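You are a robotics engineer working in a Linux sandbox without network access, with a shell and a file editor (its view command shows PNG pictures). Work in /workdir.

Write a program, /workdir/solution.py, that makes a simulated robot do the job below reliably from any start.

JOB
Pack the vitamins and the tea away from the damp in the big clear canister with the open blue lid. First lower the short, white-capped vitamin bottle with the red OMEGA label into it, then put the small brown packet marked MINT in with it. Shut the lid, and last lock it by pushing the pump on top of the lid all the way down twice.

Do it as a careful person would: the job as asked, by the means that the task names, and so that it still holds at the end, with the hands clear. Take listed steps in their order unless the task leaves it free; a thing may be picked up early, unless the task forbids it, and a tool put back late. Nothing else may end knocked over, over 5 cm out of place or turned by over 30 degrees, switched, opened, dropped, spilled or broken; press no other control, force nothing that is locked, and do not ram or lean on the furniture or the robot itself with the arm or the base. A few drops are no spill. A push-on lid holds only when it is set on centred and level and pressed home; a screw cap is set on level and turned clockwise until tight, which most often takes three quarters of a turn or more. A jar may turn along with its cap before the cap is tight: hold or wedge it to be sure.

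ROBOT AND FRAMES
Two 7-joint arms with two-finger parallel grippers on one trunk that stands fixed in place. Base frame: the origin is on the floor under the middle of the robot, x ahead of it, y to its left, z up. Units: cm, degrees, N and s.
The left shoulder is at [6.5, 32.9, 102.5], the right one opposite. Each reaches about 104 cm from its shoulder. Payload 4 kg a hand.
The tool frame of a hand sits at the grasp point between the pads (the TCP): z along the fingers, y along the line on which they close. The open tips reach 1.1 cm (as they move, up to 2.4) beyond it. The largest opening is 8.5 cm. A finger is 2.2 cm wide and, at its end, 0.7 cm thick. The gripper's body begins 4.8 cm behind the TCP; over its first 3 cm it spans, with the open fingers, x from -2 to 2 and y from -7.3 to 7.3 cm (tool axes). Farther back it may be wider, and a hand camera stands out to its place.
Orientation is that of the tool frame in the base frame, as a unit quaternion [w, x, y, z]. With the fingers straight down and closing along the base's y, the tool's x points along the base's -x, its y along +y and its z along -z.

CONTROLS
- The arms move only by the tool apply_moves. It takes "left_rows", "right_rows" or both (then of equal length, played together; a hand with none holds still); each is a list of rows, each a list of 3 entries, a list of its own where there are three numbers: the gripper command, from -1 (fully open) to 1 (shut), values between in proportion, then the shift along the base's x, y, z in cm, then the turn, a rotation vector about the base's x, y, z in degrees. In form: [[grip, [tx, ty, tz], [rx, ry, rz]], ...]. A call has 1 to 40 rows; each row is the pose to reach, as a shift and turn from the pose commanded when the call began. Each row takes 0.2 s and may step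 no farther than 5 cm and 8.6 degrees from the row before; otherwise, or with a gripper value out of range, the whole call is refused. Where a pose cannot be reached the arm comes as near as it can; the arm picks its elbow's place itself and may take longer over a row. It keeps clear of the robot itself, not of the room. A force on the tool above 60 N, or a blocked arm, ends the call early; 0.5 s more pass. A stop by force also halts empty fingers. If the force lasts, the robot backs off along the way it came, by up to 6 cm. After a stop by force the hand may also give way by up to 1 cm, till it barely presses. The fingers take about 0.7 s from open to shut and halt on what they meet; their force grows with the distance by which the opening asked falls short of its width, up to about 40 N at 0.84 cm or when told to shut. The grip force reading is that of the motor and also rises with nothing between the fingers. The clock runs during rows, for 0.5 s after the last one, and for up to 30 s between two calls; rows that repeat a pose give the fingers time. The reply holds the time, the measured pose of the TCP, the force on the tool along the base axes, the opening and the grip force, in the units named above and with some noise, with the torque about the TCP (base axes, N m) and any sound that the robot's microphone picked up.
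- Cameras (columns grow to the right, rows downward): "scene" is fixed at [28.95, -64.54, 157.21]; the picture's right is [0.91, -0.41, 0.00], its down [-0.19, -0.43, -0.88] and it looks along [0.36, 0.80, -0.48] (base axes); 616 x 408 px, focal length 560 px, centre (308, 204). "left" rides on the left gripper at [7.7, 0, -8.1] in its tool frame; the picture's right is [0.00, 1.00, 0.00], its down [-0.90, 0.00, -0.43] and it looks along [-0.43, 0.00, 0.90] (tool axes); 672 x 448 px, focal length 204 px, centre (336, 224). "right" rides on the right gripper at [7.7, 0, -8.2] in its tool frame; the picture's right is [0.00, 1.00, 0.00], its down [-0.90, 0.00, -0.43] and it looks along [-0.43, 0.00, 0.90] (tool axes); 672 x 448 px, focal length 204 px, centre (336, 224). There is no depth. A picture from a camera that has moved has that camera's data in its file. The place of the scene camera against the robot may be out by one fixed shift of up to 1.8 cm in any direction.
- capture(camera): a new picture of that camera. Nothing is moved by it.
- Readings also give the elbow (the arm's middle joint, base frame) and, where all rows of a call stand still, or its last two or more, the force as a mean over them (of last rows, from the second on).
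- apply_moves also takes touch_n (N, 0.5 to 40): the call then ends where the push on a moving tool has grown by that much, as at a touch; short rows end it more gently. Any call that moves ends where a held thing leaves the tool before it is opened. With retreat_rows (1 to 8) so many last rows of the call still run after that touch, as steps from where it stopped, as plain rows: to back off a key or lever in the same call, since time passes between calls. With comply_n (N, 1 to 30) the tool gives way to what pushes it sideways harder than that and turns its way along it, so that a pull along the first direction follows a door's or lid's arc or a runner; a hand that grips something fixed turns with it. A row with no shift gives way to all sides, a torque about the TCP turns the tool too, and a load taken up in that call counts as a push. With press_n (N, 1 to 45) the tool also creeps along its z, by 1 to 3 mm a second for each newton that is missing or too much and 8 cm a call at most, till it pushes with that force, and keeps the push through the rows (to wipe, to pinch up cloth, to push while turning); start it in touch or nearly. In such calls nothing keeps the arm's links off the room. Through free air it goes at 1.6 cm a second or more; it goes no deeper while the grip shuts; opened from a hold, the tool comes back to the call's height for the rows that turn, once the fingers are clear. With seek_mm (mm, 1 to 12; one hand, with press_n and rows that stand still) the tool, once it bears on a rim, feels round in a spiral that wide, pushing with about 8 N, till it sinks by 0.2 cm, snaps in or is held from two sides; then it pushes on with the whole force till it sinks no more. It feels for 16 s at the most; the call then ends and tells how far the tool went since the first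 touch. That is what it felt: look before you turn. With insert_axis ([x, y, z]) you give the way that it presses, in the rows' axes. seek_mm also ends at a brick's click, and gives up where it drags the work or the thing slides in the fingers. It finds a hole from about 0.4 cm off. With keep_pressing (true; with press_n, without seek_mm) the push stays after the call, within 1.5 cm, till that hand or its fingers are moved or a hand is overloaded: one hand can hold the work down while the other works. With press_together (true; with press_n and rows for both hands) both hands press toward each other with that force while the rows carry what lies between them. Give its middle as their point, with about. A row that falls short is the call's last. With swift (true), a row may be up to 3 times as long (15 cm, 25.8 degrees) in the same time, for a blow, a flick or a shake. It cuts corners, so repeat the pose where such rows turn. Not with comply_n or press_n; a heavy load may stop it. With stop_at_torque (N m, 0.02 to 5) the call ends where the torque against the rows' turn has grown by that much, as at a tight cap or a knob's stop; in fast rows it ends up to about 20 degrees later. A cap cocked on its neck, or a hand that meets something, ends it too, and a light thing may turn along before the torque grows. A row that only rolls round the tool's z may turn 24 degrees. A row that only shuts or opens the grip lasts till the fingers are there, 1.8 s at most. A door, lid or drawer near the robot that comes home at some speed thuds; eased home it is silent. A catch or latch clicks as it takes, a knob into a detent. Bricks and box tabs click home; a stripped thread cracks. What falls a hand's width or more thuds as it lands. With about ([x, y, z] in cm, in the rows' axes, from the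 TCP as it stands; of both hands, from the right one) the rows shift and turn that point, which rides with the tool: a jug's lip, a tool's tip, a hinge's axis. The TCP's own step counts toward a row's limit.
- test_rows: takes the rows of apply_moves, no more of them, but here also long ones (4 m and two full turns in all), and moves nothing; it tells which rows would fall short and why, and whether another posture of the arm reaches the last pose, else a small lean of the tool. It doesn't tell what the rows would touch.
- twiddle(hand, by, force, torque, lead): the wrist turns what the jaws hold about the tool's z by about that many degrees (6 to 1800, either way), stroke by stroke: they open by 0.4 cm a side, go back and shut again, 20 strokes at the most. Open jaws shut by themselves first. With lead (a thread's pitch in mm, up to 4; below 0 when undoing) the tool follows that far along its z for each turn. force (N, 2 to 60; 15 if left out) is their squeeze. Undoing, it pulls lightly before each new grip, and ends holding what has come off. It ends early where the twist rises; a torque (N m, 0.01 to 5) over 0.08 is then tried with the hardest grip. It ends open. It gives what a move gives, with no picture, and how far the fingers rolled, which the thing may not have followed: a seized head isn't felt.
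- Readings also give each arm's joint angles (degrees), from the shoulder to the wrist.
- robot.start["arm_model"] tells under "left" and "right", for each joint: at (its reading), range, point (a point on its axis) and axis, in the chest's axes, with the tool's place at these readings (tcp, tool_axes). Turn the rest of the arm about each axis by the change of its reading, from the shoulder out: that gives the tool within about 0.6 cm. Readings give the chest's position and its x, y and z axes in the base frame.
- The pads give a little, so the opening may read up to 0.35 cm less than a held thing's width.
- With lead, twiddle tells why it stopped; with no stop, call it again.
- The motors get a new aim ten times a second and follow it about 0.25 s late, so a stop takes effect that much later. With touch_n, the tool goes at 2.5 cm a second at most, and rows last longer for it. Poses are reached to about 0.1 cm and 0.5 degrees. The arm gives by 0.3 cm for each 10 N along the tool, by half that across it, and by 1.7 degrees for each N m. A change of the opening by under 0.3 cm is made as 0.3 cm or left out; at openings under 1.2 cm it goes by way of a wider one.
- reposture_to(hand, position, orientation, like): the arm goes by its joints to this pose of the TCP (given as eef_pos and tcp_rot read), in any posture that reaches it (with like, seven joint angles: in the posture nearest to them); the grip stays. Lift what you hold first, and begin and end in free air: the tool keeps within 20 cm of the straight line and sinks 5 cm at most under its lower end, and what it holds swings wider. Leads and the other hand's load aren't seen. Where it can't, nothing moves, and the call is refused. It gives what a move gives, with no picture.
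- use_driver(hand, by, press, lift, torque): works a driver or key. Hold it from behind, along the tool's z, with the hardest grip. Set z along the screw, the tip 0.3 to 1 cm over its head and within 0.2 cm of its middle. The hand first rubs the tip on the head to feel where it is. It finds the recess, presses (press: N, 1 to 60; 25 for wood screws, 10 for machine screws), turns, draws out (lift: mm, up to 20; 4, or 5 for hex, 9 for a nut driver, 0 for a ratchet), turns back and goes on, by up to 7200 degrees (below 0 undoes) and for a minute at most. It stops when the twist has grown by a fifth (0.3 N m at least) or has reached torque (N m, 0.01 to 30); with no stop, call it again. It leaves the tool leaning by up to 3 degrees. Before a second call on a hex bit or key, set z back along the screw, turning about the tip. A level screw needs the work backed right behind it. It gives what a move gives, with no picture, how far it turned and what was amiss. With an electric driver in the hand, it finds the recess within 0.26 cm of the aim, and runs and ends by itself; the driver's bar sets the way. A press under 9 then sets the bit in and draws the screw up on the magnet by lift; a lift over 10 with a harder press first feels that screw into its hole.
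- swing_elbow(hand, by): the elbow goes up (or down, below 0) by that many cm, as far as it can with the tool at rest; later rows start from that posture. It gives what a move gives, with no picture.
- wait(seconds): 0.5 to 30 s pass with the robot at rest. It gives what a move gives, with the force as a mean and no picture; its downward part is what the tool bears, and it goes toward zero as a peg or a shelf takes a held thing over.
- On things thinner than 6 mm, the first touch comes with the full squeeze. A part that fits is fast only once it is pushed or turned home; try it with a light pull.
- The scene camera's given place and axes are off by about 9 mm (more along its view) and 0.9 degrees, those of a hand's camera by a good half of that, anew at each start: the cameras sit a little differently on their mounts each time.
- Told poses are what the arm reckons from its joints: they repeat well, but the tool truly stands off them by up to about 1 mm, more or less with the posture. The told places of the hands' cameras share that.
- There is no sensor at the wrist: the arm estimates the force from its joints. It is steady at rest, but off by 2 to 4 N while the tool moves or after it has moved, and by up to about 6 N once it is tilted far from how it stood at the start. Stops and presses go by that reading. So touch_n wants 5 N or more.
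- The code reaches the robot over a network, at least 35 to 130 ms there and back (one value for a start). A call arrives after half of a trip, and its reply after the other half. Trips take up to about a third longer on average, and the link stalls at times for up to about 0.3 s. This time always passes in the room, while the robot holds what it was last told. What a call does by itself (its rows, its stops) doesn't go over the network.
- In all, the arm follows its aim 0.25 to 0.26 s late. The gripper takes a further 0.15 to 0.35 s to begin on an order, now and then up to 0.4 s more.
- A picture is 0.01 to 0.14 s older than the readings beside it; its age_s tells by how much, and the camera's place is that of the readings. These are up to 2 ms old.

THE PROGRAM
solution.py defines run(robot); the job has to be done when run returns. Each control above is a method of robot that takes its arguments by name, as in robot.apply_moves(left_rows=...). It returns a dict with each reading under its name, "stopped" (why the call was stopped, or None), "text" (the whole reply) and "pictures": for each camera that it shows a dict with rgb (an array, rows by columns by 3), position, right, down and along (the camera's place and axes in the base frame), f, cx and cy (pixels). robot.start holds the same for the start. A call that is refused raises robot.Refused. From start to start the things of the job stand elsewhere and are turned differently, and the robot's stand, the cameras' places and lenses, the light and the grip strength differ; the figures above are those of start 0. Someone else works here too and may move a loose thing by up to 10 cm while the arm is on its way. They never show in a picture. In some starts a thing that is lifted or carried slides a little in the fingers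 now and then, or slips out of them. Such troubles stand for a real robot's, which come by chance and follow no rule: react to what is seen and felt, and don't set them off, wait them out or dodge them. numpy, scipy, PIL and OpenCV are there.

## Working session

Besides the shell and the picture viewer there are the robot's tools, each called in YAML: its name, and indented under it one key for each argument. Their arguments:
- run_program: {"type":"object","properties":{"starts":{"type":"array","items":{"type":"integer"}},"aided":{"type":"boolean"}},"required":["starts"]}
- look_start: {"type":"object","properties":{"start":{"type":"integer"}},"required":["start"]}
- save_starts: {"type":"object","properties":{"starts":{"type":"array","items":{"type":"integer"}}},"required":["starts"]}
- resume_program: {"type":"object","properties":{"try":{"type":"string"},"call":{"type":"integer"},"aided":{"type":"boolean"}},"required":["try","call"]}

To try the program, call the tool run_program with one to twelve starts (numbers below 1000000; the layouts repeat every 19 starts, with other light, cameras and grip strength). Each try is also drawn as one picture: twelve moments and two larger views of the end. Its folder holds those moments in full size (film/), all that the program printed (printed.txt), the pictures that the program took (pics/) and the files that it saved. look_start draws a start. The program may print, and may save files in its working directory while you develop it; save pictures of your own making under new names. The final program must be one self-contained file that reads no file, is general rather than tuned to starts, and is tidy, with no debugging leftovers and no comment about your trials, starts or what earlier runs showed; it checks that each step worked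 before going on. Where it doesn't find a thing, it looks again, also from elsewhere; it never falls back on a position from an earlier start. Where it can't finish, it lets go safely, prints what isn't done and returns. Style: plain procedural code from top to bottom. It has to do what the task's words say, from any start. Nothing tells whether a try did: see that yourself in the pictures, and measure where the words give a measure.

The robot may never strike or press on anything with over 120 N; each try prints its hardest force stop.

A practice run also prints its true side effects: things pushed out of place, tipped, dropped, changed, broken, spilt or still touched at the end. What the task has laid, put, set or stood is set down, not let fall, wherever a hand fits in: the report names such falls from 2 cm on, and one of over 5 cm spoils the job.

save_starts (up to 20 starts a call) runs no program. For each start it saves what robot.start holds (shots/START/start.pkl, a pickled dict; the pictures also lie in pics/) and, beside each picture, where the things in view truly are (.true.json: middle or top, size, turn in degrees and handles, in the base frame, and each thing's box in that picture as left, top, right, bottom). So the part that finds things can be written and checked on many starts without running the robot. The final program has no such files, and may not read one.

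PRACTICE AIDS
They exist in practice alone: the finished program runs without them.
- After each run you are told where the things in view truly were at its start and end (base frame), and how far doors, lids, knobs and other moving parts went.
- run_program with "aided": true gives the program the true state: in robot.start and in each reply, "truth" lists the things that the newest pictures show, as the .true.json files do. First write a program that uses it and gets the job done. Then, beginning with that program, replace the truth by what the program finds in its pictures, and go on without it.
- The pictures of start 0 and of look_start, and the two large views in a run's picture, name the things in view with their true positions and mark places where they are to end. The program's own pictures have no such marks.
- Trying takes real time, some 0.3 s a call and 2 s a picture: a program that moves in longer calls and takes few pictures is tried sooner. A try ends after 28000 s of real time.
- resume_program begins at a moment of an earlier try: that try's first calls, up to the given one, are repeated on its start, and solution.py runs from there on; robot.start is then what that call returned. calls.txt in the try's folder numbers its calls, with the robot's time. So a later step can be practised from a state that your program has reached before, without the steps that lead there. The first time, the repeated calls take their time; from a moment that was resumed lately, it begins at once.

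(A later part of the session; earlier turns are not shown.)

View /workdir/v/a.png

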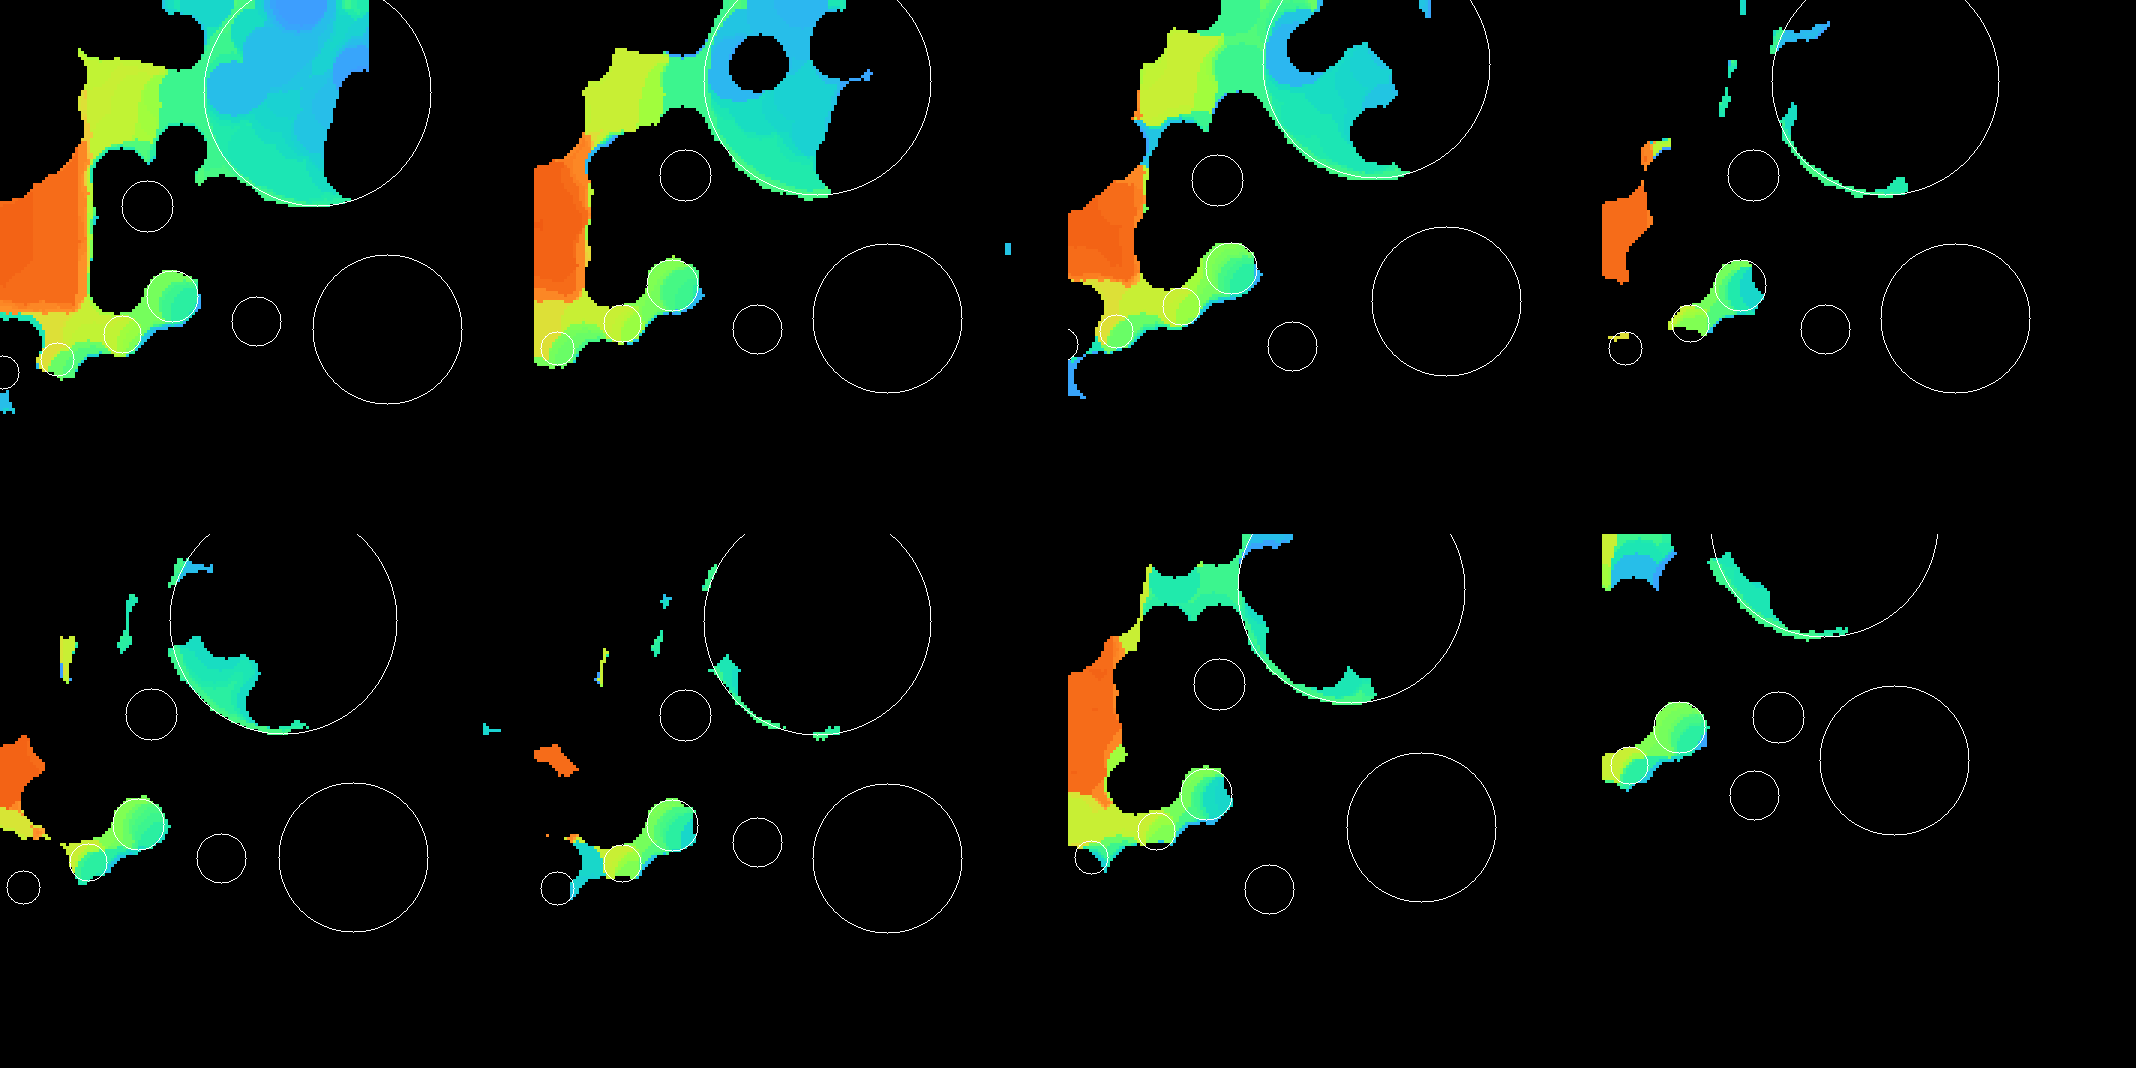

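```bash
cd /workdir; ls; ls src dev runs | head -100; wc -l src/*.py; cat src/a_base.py
```

```text
__pycache__
build.sh
dev
pics
runs
shots
solution.py
src
start0
summ.py
v
dev:
aid.py
base.py
cal.py
e1.py
e2.py
e3.py
e4.py
e5.py
kin.py
lay.py
lg.sh
off.py
spy.py
t1.py
t2.py
t3.py
t4.py
t5.py
t6.py
t7.py
t8.py
tplan.py
trace.py
tst.py
vis.py

runs:
002_start0
003_start1
005_start4
006_start6
007_start0
007_start10
007_start11
007_start12
007_start22
007_start30
008_start5
009_start5
010_start5
011_start1
012_start40
012_start41
012_start42
012_start43
012_start50
012_start54
013_start57
013_start58
013_start67

src:
a_base.py
b_see.py
b_zfind.py
c_plan.py
d_move.py
e_look.py
f_steps.py
  129 src/a_base.py
  204 src/b_see.py
  164 src/b_zfind.py
  265 src/c_plan.py
   84 src/d_move.py
  101 src/e_look.py
  120 src/f_steps.py
 1067 total
"""Pack the OMEGA bottle and the MINT packet in the canister, shut its lid and pump twice.

The right arm does the work and its hand camera does the looking. Units are cm, degrees and N.
A pose is a pair (position, rotation matrix) in the base frame.
"""
import itertools

import cv2
import numpy as np
from scipy import ndimage
from scipy.optimize import least_squares
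from scipy.spatial import KDTree
from scipy.spatial.transform import Rotation

# The robot.
UP = np.array([0.0, 0.0, 1.0])
SHOULDER = np.array([6.0, -33.0, 102.5])
UPPER_ARM, FOREARM, HAND_LENGTH = 42.0, 31.4, 31.0
CAMERA_IN_TOOL = np.array([7.7, 0.0, -8.15])
ELBOW_UP = [0, -8, 0, 90, 0, 98, 0]
WIDE_OPEN = 8.5

# Where to look from: the camera's place, and the tool's yaw and tilt.
OVERVIEWS = [((32, -9, 131), 15, 60), ((30, -22, 132), -15, 60), ((28, -4, 134), 40, 55)]
ROUND_CANISTER = [((-18, -6, 36), 30, 50), ((-10, -8, 33), 10, 35), ((-4, -3, 33), 70, 35),
                  ((-6, 8, 35), 50, 30), ((-16, 8, 36), 0, 50), ((-10, 17, 37), -15, 42)]
OVER_THING = [((-9, 4, 35), 10, 35), ((-1, 2, 35), 30, 35), ((0, -6, 36), 55, 35)]

# The things. The canister's frame stands under its middle, with x toward the hinge.
INNER_RADIUS, OUTER_RADIUS, FLOOR, RIM = 7.1, 7.5, 0.5, 11.0
HINGE = np.array([8.4, 0.0, 12.0])
LID_RADIUS, LID_MIDDLE, TAB_END, LID_OPEN = 7.4, 8.35, 18.35, 100.0
LID_PROFILE = [(7.1, -0.93), (7.37, -0.6), (7.37, 0.35), (7.2, 0.55)]
TAB_BOX = (-TAB_END, -1.93, -0.64), (-15, 1.93, 0.1)
HINGE_BOX = (7.6, -1.93, 8.45), (9.0, 1.93, 11.6)
PUMP_TOP, PUMP_STROKE = 19.8, 2.5
BOTTLE_RADIUS, BOTTLE_HEIGHT, CAP_RADIUS = 2.6, 10.5, 2.4
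BOTTLE_PARTS = [(2.5, 1.7, 7.4), (2.37, 8.55, 10.4), (2.5, 0.1, 1.7)]  # label, cap, foot: radius, from, to
PACKET_SIZE = np.array([6.0, 5.0, 2.45])
CELL = 0.3  # the grid of the map of all else that stands on the counter


# ---------------------------------------------------------------- geometry

def unit(v):
    return v / np.maximum(np.linalg.norm(v, axis=-1, keepdims=True), 1e-9)


def dot(a, b):
    return (a * b).sum(-1)


def turn(axis, angle):
    return Rotation.from_euler(axis, angle, degrees=True).as_matrix()


def heading(yaw):
    return np.array([np.cos(np.radians(yaw)), np.sin(np.radians(yaw)), 0.0])


def bearing(v):
    return np.degrees(np.arctan2(v[1], v[0]))


def tool_frame(yaw, tilt, lean=0.0):
    """Fingers swung up from straight down toward yaw, camera on top, then leant sideways."""
    return turn('z', yaw) @ turn('x', lean) @ turn('y', -tilt) @ np.diag([1.0, -1.0, -1.0])


def placed(pose, points):
    return points @ pose[1].T + pose[0]


def local(pose, points):
    return (points - pose[0]) @ pose[1]


def shifted(pose, by):
    return pose[0] + by, pose[1]


def ring(radius, z, count=24):
    a = np.arange(count) * 2 * np.pi / count
    return np.column_stack([radius * np.cos(a), radius * np.sin(a), np.full(count, z)])


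def corners(low, high):
    return np.array(list(itertools.product(*zip(low, high))), float)


def along_line(points, spacing):
    points = np.array(points, float)
    return np.vstack([np.linspace(a, b, 2 + int(np.linalg.norm(b - a) / spacing))
                      for a, b in zip(points, points[1:])])


def box_edges(low, high, spacing):
    pairs = itertools.combinations(corners(low, high), 2)
    return np.vstack([along_line([a, b], spacing) for a, b in pairs if (a != b).sum() == 1])


def swing_of(direction):
    """The shortest turn that takes straight down to a direction."""
    axis = np.cross(-UP, direction)
    return unit(axis) * np.arctan2(np.linalg.norm(axis), -direction[2])


def between(start, goal, step, step_turn):
    """Poses from start to goal. The hand spins the way round that avoids the wrist's end stop."""
    swings = [swing_of(pose[1][:, 2]) for pose in (start, goal)]
    spins = [(bearing(Rotation.from_rotvec(-swing).apply(pose[1][:, 0])) + 160) % 360 - 160
             for swing, pose in zip(swings, (start, goal))]
    angle = np.hypot(np.degrees(np.linalg.norm(swings[1] - swings[0])), spins[1] - spins[0])
    count = max(1, int(np.ceil(max(np.linalg.norm(goal[0] - start[0]) / step, angle / step_turn))))
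    share = np.arange(1, count + 1)[:, None] / count
    frames = (Rotation.from_rotvec(swings[0] + share * (swings[1] - swings[0]))
              * Rotation.from_rotvec(np.radians(spins[0] + share * (spins[1] - spins[0])) * UP))
    return list(zip(start[0] + share * (goal[0] - start[0]), frames.as_matrix() * [1, -1, -1]))


def through(poses, step, step_turn):
    return [pose for a, b in zip(poses, poses[1:]) for pose in between(a, b, step, step_turn)]


def lid_pose(canister, opening):
    """The lid's frame: origin on the hinge, the tab toward -x, the pump toward +z."""
    return placed(canister, HINGE), canister[1] @ turn('y', opening)
```

```bash
cd /workdir; cat src/b_see.py src/b_zfind.py
```

```text
# ---------------------------------------------------------------- pictures

def take_picture(job):
    """A new view from the hand camera, its colours balanced and sorted into blue, white and red-brown."""
    shot = job['robot'].capture(camera='right')['pictures']['right']
    rgb = cv2.GaussianBlur(np.asarray(shot['rgb'], np.float32), (0, 0), 0.7)
    if job['balance'] is None:
        level = rgb.min(axis=2)
        low, high = np.percentile(level, (55, 85))
        job['balance'] = np.median(rgb[(level >= low) & (level <= high)], axis=0)
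    colour = rgb / job['balance']
    r, g, b = np.moveaxis(np.log(colour + 0.06), -1, 0)
    redness = r - g - 2 * np.maximum(b - g, 0) - 0.6 * np.maximum(g - b - 0.8 * (r - g), 0)
    view = {'colour': colour, 'rgb': np.asarray(shot['rgb'], np.uint8),
            'red': np.clip((redness - 0.12) / 0.2, 0, 1),
            'blue': np.clip((np.minimum(b - r, 2.5 * (g - r)) - 0.15) / 0.25, 0, 1),
            'white': np.clip((colour.min(axis=2) / (colour.max(axis=2) + 0.12) - 0.6) / 0.15, 0, 1),
            'told': (np.array(shot['position'], float),
                     np.column_stack([shot['right'], shot['down'], shot['along']])),
            'focal': shot['f'], 'centre': np.array([shot['cx'], shot['cy']]) - 0.5}
    view['pose'] = true_camera(view['told'], job['mount'])
    view['free'] = np.ones(rgb.shape[:2], np.uint8)
    hand = hand_points(opening_now(job))
    hand = hand[(hand[:, 2] > -8.4) & (hand[:, 0] < 3)]
    for part in (hand[:, 1] > 1.2, hand[:, 1] < -1.2, hand[:, 2] < -4.7):
        pixels = project(view, placed(tool_pose(job), hand[part]))
        cv2.fillConvexPoly(view['free'], cv2.convexHull(pixels.astype(np.int32)), 0)
    view['free'] = cv2.erode(view['free'], np.ones((9, 9) if job['mount'].any() else (31, 31), np.uint8))
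    return view


def true_camera(told, mount):
    """The camera's pose once its small shift and turn on the mount are allowed for."""
    return placed(told, mount[:3]), told[1] @ Rotation.from_rotvec(mount[3:], degrees=True).as_matrix()


def project(view, points):
    seen = local(view['pose'], points)
    return view['centre'] + view['focal'] * seen[..., :2] / np.maximum(seen[..., 2:], 0.5)


def pixels_per_cm(view, point):
    return view['focal'] / max(local(view['pose'], point)[2], 3.0)


def sample(image, pixels):
    """The image's values at these pixels; zero outside it."""
    flat = np.reshape(pixels, (len(pixels), -1, 2)).astype(np.float32)
    values = cv2.remap(image, flat, None, cv2.INTER_LINEAR)
    return values.reshape(np.shape(pixels)[:-1] + image.shape[2:])


def from_above(view, image, corner, height, size, scale):
    """The image as it falls on a level square, scale pixels to the cm; columns go along x."""
    plane = np.column_stack([(1 / scale, 0, 0), (0, 1 / scale, 0), np.r_[corner, height] - view['pose'][0]])
    lens = np.array([[view['focal'], 0, view['centre'][0]], [0, view['focal'], view['centre'][1]], [0, 0, 1]])
    return cv2.warpPerspective(image, lens @ view['pose'][1].T @ plane, (size, size),
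                               flags=cv2.INTER_LINEAR | cv2.WARP_INVERSE_MAP)


def calibrate_camera(job, views):
    """Find how the camera sits on its mount from spots seen in several views. Tell if that worked."""
    sift = cv2.SIFT_create(contrastThreshold=0.02, enable_precise_upscale=True)
    spots = []
    for view in views:
        grey = cv2.cvtColor(view['rgb'], cv2.COLOR_RGB2GRAY) / (1.3 * job['balance'].mean())
        keys, traits = sift.detectAndCompute(np.uint8(255 * np.minimum(grey, 1) ** 0.7), view['free'])
        small = [k for k, key in enumerate(keys) if key.size < 8]
        if len(small) > 20:
            rays = (np.array([keys[k].pt for k in small]) - view['centre']) / view['focal']
            spots.append((view['told'], np.c_[rays, np.ones(len(small))],
                          np.sqrt(traits[small] / traits[small].sum(1, keepdims=True))))
    pairs = []
    for (told_a, rays_a, traits_a), (told_b, rays_b, traits_b) in itertools.combinations(spots, 2):
        apart = np.sqrt(np.maximum(2 - 2 * traits_a @ traits_b.T, 0))
        nearest, two = apart.argmin(1), np.partition(apart, 1, axis=1)
        sure = (two[:, 0] < 0.8 * two[:, 1]) & (apart.argmin(0)[nearest] == np.arange(len(apart)))
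        if np.linalg.norm(told_a[0] - told_b[0]) > 3:
            pairs.append((told_a, rays_a[sure], told_b, rays_b[nearest[sure]]))

    def misses(mount):
        """By how many pixels each pair of rays misses meeting."""
        out = [0.3 * mount]
        for told_a, rays_a, told_b, rays_b in pairs:
            (eye_a, axes_a), (eye_b, axes_b) = true_camera(told_a, mount), true_camera(told_b, mount)
            line_a = np.cross(rays_b @ axes_b.T, eye_b - eye_a) @ axes_a
            line_b = np.cross(rays_a @ axes_a.T, eye_b - eye_a) @ axes_b
            slope = np.linalg.norm(np.c_[line_a[:, :2], line_b[:, :2]], axis=1)
            out.append(views[0]['focal'] * dot(line_a, rays_a) / slope)
        return np.concatenate(out)

    mount = np.zeros(6)
    for scale in (3.0, 1.0, 0.3):
        mount = least_squares(misses, mount, loss='cauchy', f_scale=scale).x
    if (abs(misses(mount)) < 0.7).sum() < 150:
        return False
    job['mount'] = mount
    for view in views:
        view['pose'] = true_camera(view['told'], mount)
    return True


# ---------------------------------------------------------------- outlines

def shape_of(name, pose, opening=None):
    """A thing as a list of convex solids, each given by its corners. The first bears its colour."""
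    if name == 'packet':
        return [placed(pose, corners(0.05 - PACKET_SIZE / 2, PACKET_SIZE / 2 - 0.05))]
    if name == 'bottle':
        return [placed(pose, np.vstack([ring(radius, z - BOTTLE_HEIGHT / 2, 32) for z in ends]))
                for radius, *ends in BOTTLE_PARTS]
    lid = lid_pose(pose, opening)
    return [placed(lid, np.vstack([ring(*level, 48) for level in LID_PROFILE]) - (LID_MIDDLE, 0, 0)),
            placed(lid, corners(*TAB_BOX)), placed(pose, corners(*HINGE_BOX))]


def outline(view, solids):
    """Marks along the outline in a view: for each its solid, two corners, the share between, the normal."""
    firsts = np.cumsum([0] + [len(solid) for solid in solids])
    pixels = project(view, np.vstack(solids)).astype(np.float32)
    hulls = [first + cv2.convexHull(pixels[first:last], returnPoints=False)[:, 0]
             for first, last in zip(firsts, firsts[1:])]
    spacing = max(0.35 * pixels_per_cm(view, solids[0].mean(0)), 2.0)
    depth = local(view['pose'], np.vstack(solids))[:, 2]
    marks = []
    for part, a in enumerate(hulls):
        b = np.roll(a, -1)
        sides = pixels[b] - pixels[a]
        ends = np.r_[0, np.cumsum(np.linalg.norm(sides, axis=1))]
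        at = np.arange(0.5, min(ends[-1] / spacing, 300)) * max(spacing, ends[-1] / 300)
        side = np.minimum(np.searchsorted(ends, at) - 1, len(a) - 1)
        share = (at - ends[side]) / np.maximum(ends[side + 1] - ends[side], 1e-6)
        spot = pixels[a[side]] + share[:, None] * sides[side]
        shown = (depth[a[side]] > 2) & (depth[b[side]] > 2)
        if shown.any():
            shown &= sample(view['free'], spot) > 0
        for other in hulls[:part] + hulls[part + 1:]:
            shown &= np.array([cv2.pointPolygonTest(pixels[other], p, True) < -1 for p in spot.tolist()], bool)
        marks.append(np.column_stack([np.full(len(at), part), a[side], b[side], share, spot,
                                      unit(sides[side, ::-1] * (1, -1))])[shown])
    marks = np.vstack(marks)
    part, a, b = marks[:, :3].T.astype(int)
    return {'part': part, 'a': a, 'b': b, 'share': marks[:, 3:4], 'spot': marks[:, 4:6], 'normal': marks[:, 6:]}


def find_edges(view, marks, layer, reach):
    """How many pixels outward of each mark the nearest clear edge lies, and whether there is one."""
    steps = np.arange(-np.ceil(reach) - 1.5, np.ceil(reach) + 1.6, 0.5)
    lines = marks['spot'][:, None] + steps[:, None] * marks['normal'][:, None]
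    values = sample(view[layer], lines)
    drop = values[:, :-4] - values[:, 4:]
    slope = np.linalg.norm(drop, axis=2) if layer == 'colour' else drop
    slope = slope * (sample(view['free'], lines[:, :-4]) & sample(view['free'], lines[:, 4:]))
    least = 0.1 * (values.mean(axis=(1, 2)) + 0.2) if layer == 'colour' else np.full(len(lines), 0.25)
    left, middle, right, offsets = slope[:, :-2], slope[:, 1:-1], slope[:, 2:], steps[3:-3]
    peaks = (middle >= left) & (middle > right) & (middle > least[:, None])
    best = (peaks * np.sqrt(abs(middle)) * np.exp(-(offsets / reach) ** 2)).argmax(1)
    left, middle, right, found = (a[np.arange(len(best)), best] for a in (left, middle, right, peaks))
    return offsets[best] + 0.25 * (left - right) / np.minimum(left + right - 2 * middle, -1e-6) * found, found


def fit_outline(views, solids_at, spread, stages):
    """Fit a shape's parameters, which start at zero, to the edges in the views.

    Each stage names the picture layer to search and how far, in cm. Gives the parameters and, for
    each view, the share of the outline that then lies on an edge (nan where too little is in sight).
    """
    change = np.zeros(len(spread))
    for layer, reach in stages:
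        solids, matches = solids_at(change), []
        for view in views:
            marks, scale = outline(view, solids), pixels_per_cm(view, solids[0].mean(0))
            if len(marks['spot']) >= 8:
                offsets, found = find_edges(view, marks, layer, max(reach * scale, 2.0))
                marks['edge'] = marks['spot'] + offsets[:, None] * marks['normal']
                matches.append((view, {key: value[found] for key, value in marks.items()}, 0.3 + 0.2 * reach * scale))

        def misses(change):
            points = np.vstack(solids_at(change))
            out = []
            for view, marks, noise in matches:
                a, b = project(view, points[marks['a']]), project(view, points[marks['b']])
                out.append(dot(a + marks['share'] * (b - a) - marks['edge'], marks['normal']) / noise)
            out = np.concatenate(out + [np.zeros(1)])
            return np.r_[np.sign(out) * np.sqrt(np.log1p(out ** 2)), change / spread]

        change = least_squares(misses, change, x_scale=spread, ftol=1e-4, max_nfev=12).x
    solids, support = solids_at(change), []
    for view in views:
        marks = outline(view, solids)
        if len(marks['spot']) < 15:
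            support.append(np.nan)
            continue
        near = 0.8 + 0.06 * pixels_per_cm(view, solids[0].mean(0))
        offsets, found = find_edges(view, marks, 'colour', 2 * near)
        support.append(np.mean(found & (abs(offsets) < near)))
    return change, np.array(support)


def nudged(pose, change):
    """A pose shifted by change[:3] and turned about the vertical by change[3]."""
    return pose[0] + change[:3], turn('z', change[3]) @ pose[1]




# ---------------------------------------------------------------- finding things

def typical(support):
    """The mean support over the views that show the thing; zero if none does."""
    shown = support[~np.isnan(support)]
    return shown.mean() if len(shown) else 0.0


def fit_canister(views, pose, opening, spread, stages):
    """The canister's pose and its lid's opening that best match the views, and the support."""
    change, support = fit_outline(views, lambda c: shape_of('canister', nudged(pose, c), opening + c[4]),
                                  np.array(spread), stages)
    return nudged(pose, change), opening + change[4], support


def find_canister(view, opening):
    """The canister's rough pose from the big blue disc of its lid in one view, or None."""
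    blue = ndimage.binary_fill_holes(view['blue'] * view['free'] > 0.5).astype(np.uint8)
    inside = cv2.distanceTransform(blue, cv2.DIST_L2, 3)
    if inside.max() < 10:
        return None
    kernel = cv2.getStructuringElement(cv2.MORPH_ELLIPSE, (int(1.2 * inside.max()) | 1,) * 2)
    borders = cv2.findContours(cv2.morphologyEx(blue, cv2.MORPH_OPEN, kernel), cv2.RETR_EXTERNAL,
                               cv2.CHAIN_APPROX_NONE)[0]
    border = (max(borders, key=cv2.contourArea)[:, 0] - view['centre']) / view['focal']
    rays = unit(np.c_[border, np.ones(len(border))]) @ view['pose'][1].T
    middle = view['pose'][0] + unit(rays.mean(0)) * LID_RADIUS / np.sin(np.arccos((rays @ rays.T).min()) / 2)
    best, best_support = None, 0.65
    for yaw in range(-60, 61, 30):
        pose = np.zeros(3), turn('z', yaw)
        pose = shifted(pose, middle - placed(lid_pose(pose, opening), np.array([-LID_MIDDLE, 0, 0])))
        pose, _, support = fit_canister([view], pose, opening, (3, 3, 3, 20, 0.5),
                                        [('blue', 2.5), ('blue', 1.5), ('blue', 0.7), ('colour', 0.4)])
        if typical(support) > best_support:
            best, best_support = pose, typical(support)
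    return best


def red_spots(views, centre):
    """Places just over the counter that look red or brown from all sides, the clearest first."""
    corner, size, scale = centre[:2] - 50, 200, 2
    red, seen = (sum(from_above(view, layer(view), corner, centre[2] + 2.4, size, scale) for view in views)
                 for layer in (lambda view: view['red'] * view['free'], lambda view: np.float32(view['free'])))
    share = ndimage.grey_closing(red / np.maximum(seen, 0.6 * len(views)), 2 * scale + 1)
    share = ndimage.gaussian_filter(share, 1.2 * scale) - ndimage.gaussian_filter(share, 4 * scale)
    rows, columns = np.nonzero((share == ndimage.maximum_filter(share, 4 * scale + 1)) & (share > 0.12))
    order = np.argsort(-share[rows, columns])[:6]
    return [np.r_[corner + np.array([columns[k], rows[k]]) / scale, centre[2]] for k in order]


def resting_poses(name):
    """The ways a thing can rest on the counter, as (height of its middle, rotation), the usual first."""
    if name == 'bottle':
        return [[(BOTTLE_HEIGHT / 2, np.eye(3))],
                [(BOTTLE_RADIUS, turn('z', yaw) @ turn('y', 90)) for yaw in range(0, 360, 20)]]
    flat, *on_edge = ([(height / 2, turn('z', yaw) @ tipped) for yaw in range(0, 180, 15)]
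                      for height, tipped in zip(PACKET_SIZE[::-1], (np.eye(3), turn('x', 90), turn('y', 90))))
    return [flat, sum(on_edge, [])]


def colour_match(views, name, pose, shifts):
    """For each shift of a pose, how well the thing is red inside its outline only, with a white cap if any."""
    solids, middle = shape_of(name, pose), pose[0]
    sums, counts = np.zeros((2, len(shifts))), np.zeros(2)
    for view in views:
        marks = outline(view, solids)
        if len(marks['spot']) < 8:
            continue
        spots = marks['spot'] + (project(view, middle + shifts) - project(view, middle))[:, None]
        out = 0.45 * pixels_per_cm(view, middle) * marks['normal']
        red = sample(view['red'], spots - out) - sample(view['red'], spots + out)
        for part, values in enumerate((red, sample(view['white'], spots - out))):
            sums[part] += values[:, marks['part'] == part].sum(1) * 0.45 / np.linalg.norm(out[0])
            counts[part] += (marks['part'] == part).sum() * 0.45 / np.linalg.norm(out[0])
    red, white = sums / np.maximum(counts, 1)[:, None]
    return red * white if name == 'bottle' else red


def fit_thing(views, name, pose, reach):
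    """A resting thing's pose that best matches the views, and the support in each."""
    stages = [('colour', reach), ('colour', reach / 2), ('colour', 0.15)]
    change, support = fit_outline(views, lambda c: shape_of(name, nudged(pose, c)),
                                  np.array([1, 1, 0.03, 15]), stages)
    return nudged(pose, change), support


def find_thing(job, views, name):
    """The pose of the bottle or of the packet on the counter, or None."""
    other = job['packet' if name == 'bottle' else 'bottle']
    spots = [spot for spot in red_spots(views, job['canister'][0])
             if name == 'bottle' or other is None or np.linalg.norm((spot - other[0])[:2]) > 3.5]
    shifts = np.array(list(itertools.product(np.arange(-3, 3.1, 0.5), np.arange(-3, 3.1, 0.5), [0])))
    best, best_merit = None, 0.3
    for restings in resting_poses(name):
        guesses = []
        for spot, (height, axes) in itertools.product(spots, restings):
            match = colour_match(views, name, (spot + height * UP, axes), shifts)
            guesses.append((match.max(), (spot + height * UP + shifts[match.argmax()], axes)))
        for _, guess in sorted(guesses, key=lambda guess: -guess[0])[:4]:
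            pose, support = fit_thing(views, name, guess, 0.7)
            match = colour_match(views, name, pose, np.zeros((1, 3)))[0]
            if DEBUG and match * typical(support) > best_merit + 0.02: log('   ', name, pose[0], round(_, 2), round(match, 2), support)
            if typical(support) > 0.62 and match * typical(support) > best_merit:
                best, best_merit = pose, match * typical(support)
        if best_merit > 0.42:
            break
    return best


def clutter_points(views, corner, size):
    """Points on the edges of whatever stands on a square of the counter.

    The views are laid on one level after another; an edge belongs to the level where they agree on it.
    """
    scale, enough, found = 5, int(1.5 * len(views)), []
    greys = [np.log(view['colour'].mean(axis=2) + 0.17) for view in views]
    details = [grey - cv2.GaussianBlur(grey, (0, 0), 3) for grey in greys]
    frees = [cv2.erode(view['free'], np.ones((11, 11), np.uint8), borderValue=0) for view in views]

    def nearby(image):
        return cv2.blur(image, (7, 7))

    for height in corner[2] + np.arange(-0.8, 24, 0.4):
        layers = []
        for view, detail, free in zip(views, details, frees):
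            flat, shown = (from_above(view, image, corner[:2], height, size * scale, scale)
                           for image in (detail, free))
            mean = nearby(flat)
            layers.append((flat, mean, shown / np.sqrt(abs(nearby(flat * flat) - mean * mean) + 1e-4)))
        alike = [(nearby(a * b) - mean_a * mean_b) * weight_a * weight_b
                 for (a, mean_a, weight_a), (b, mean_b, weight_b) in itertools.combinations(layers, 2)]
        score = np.partition(alike, -enough, axis=0)[-enough:].mean(0)
        slope = np.hypot(*(sum(cv2.Sobel(flat, -1, *way) * (weight > 0) for flat, _, weight in layers)
                           for way in ((1, 0), (0, 1))))
        sharp = slope > 0.45 * cv2.dilate(slope, np.ones((9, 9)))
        rows, columns = np.nonzero(score > 0.6)
        found.append(np.column_stack([corner[0] + columns / scale, corner[1] + rows / scale,
                                      np.full(len(rows), height), score[rows, columns], sharp[rows, columns]]))
    found = np.vstack(found)
    points, score, sharp, votes = found[:, :3], found[:, 3], found[:, 4] > 0, 0
    for view, free in zip(views, frees):
        columns, rows = np.clip(np.round(project(view, points)), 0, np.array(free.T.shape) - 1).astype(int).T
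        best = np.zeros(free.shape)
        np.maximum.at(best, (rows, columns), score)
        votes += free[rows, columns] * (score > cv2.dilate(best, np.ones((2, 2)))[rows, columns] - 0.015)
    return points[(votes >= 5) & (score > 0.67) & sharp]


def map_clutter(job, views):
    """Note, for a grid of places around the job's things, how far each is from any other thing."""
    things = np.array([job[name][0] for name in ('canister', 'bottle', 'packet') if job[name]])
    size = int(np.ptp(things[:, :2], axis=0).max()) + 30
    corner = np.r_[(things.min(0) + things.max(0))[:2] / 2 - size / 2, job['canister'][0][2]]
    points = clutter_points(views, corner, size)
    points = points[(points[:, 2] > corner[2] + 4.5) & (distance_to_things(job, points) > 1.0)]
    points = points[KDTree(points).query_ball_point(points, 1.2, return_length=True) >= 14]
    cells = np.round((points - corner) / CELL).astype(int)
    heights = np.zeros((int(size / CELL) + 2,) * 2, np.uint8)
    np.maximum.at(heights, tuple(cells[:, :2].T), cells[:, 2] + 1)
    heights = cv2.morphologyEx(heights, cv2.MORPH_CLOSE, cv2.getStructuringElement(cv2.MORPH_ELLIPSE, (17, 17)))
    empty = np.pad(np.arange(heights.max() + 20) >= heights[..., None], 20, constant_values=True)
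    job['clutter'] = corner - 20 * CELL, ndimage.distance_transform_edt(empty, CELL).astype(np.float32)
```

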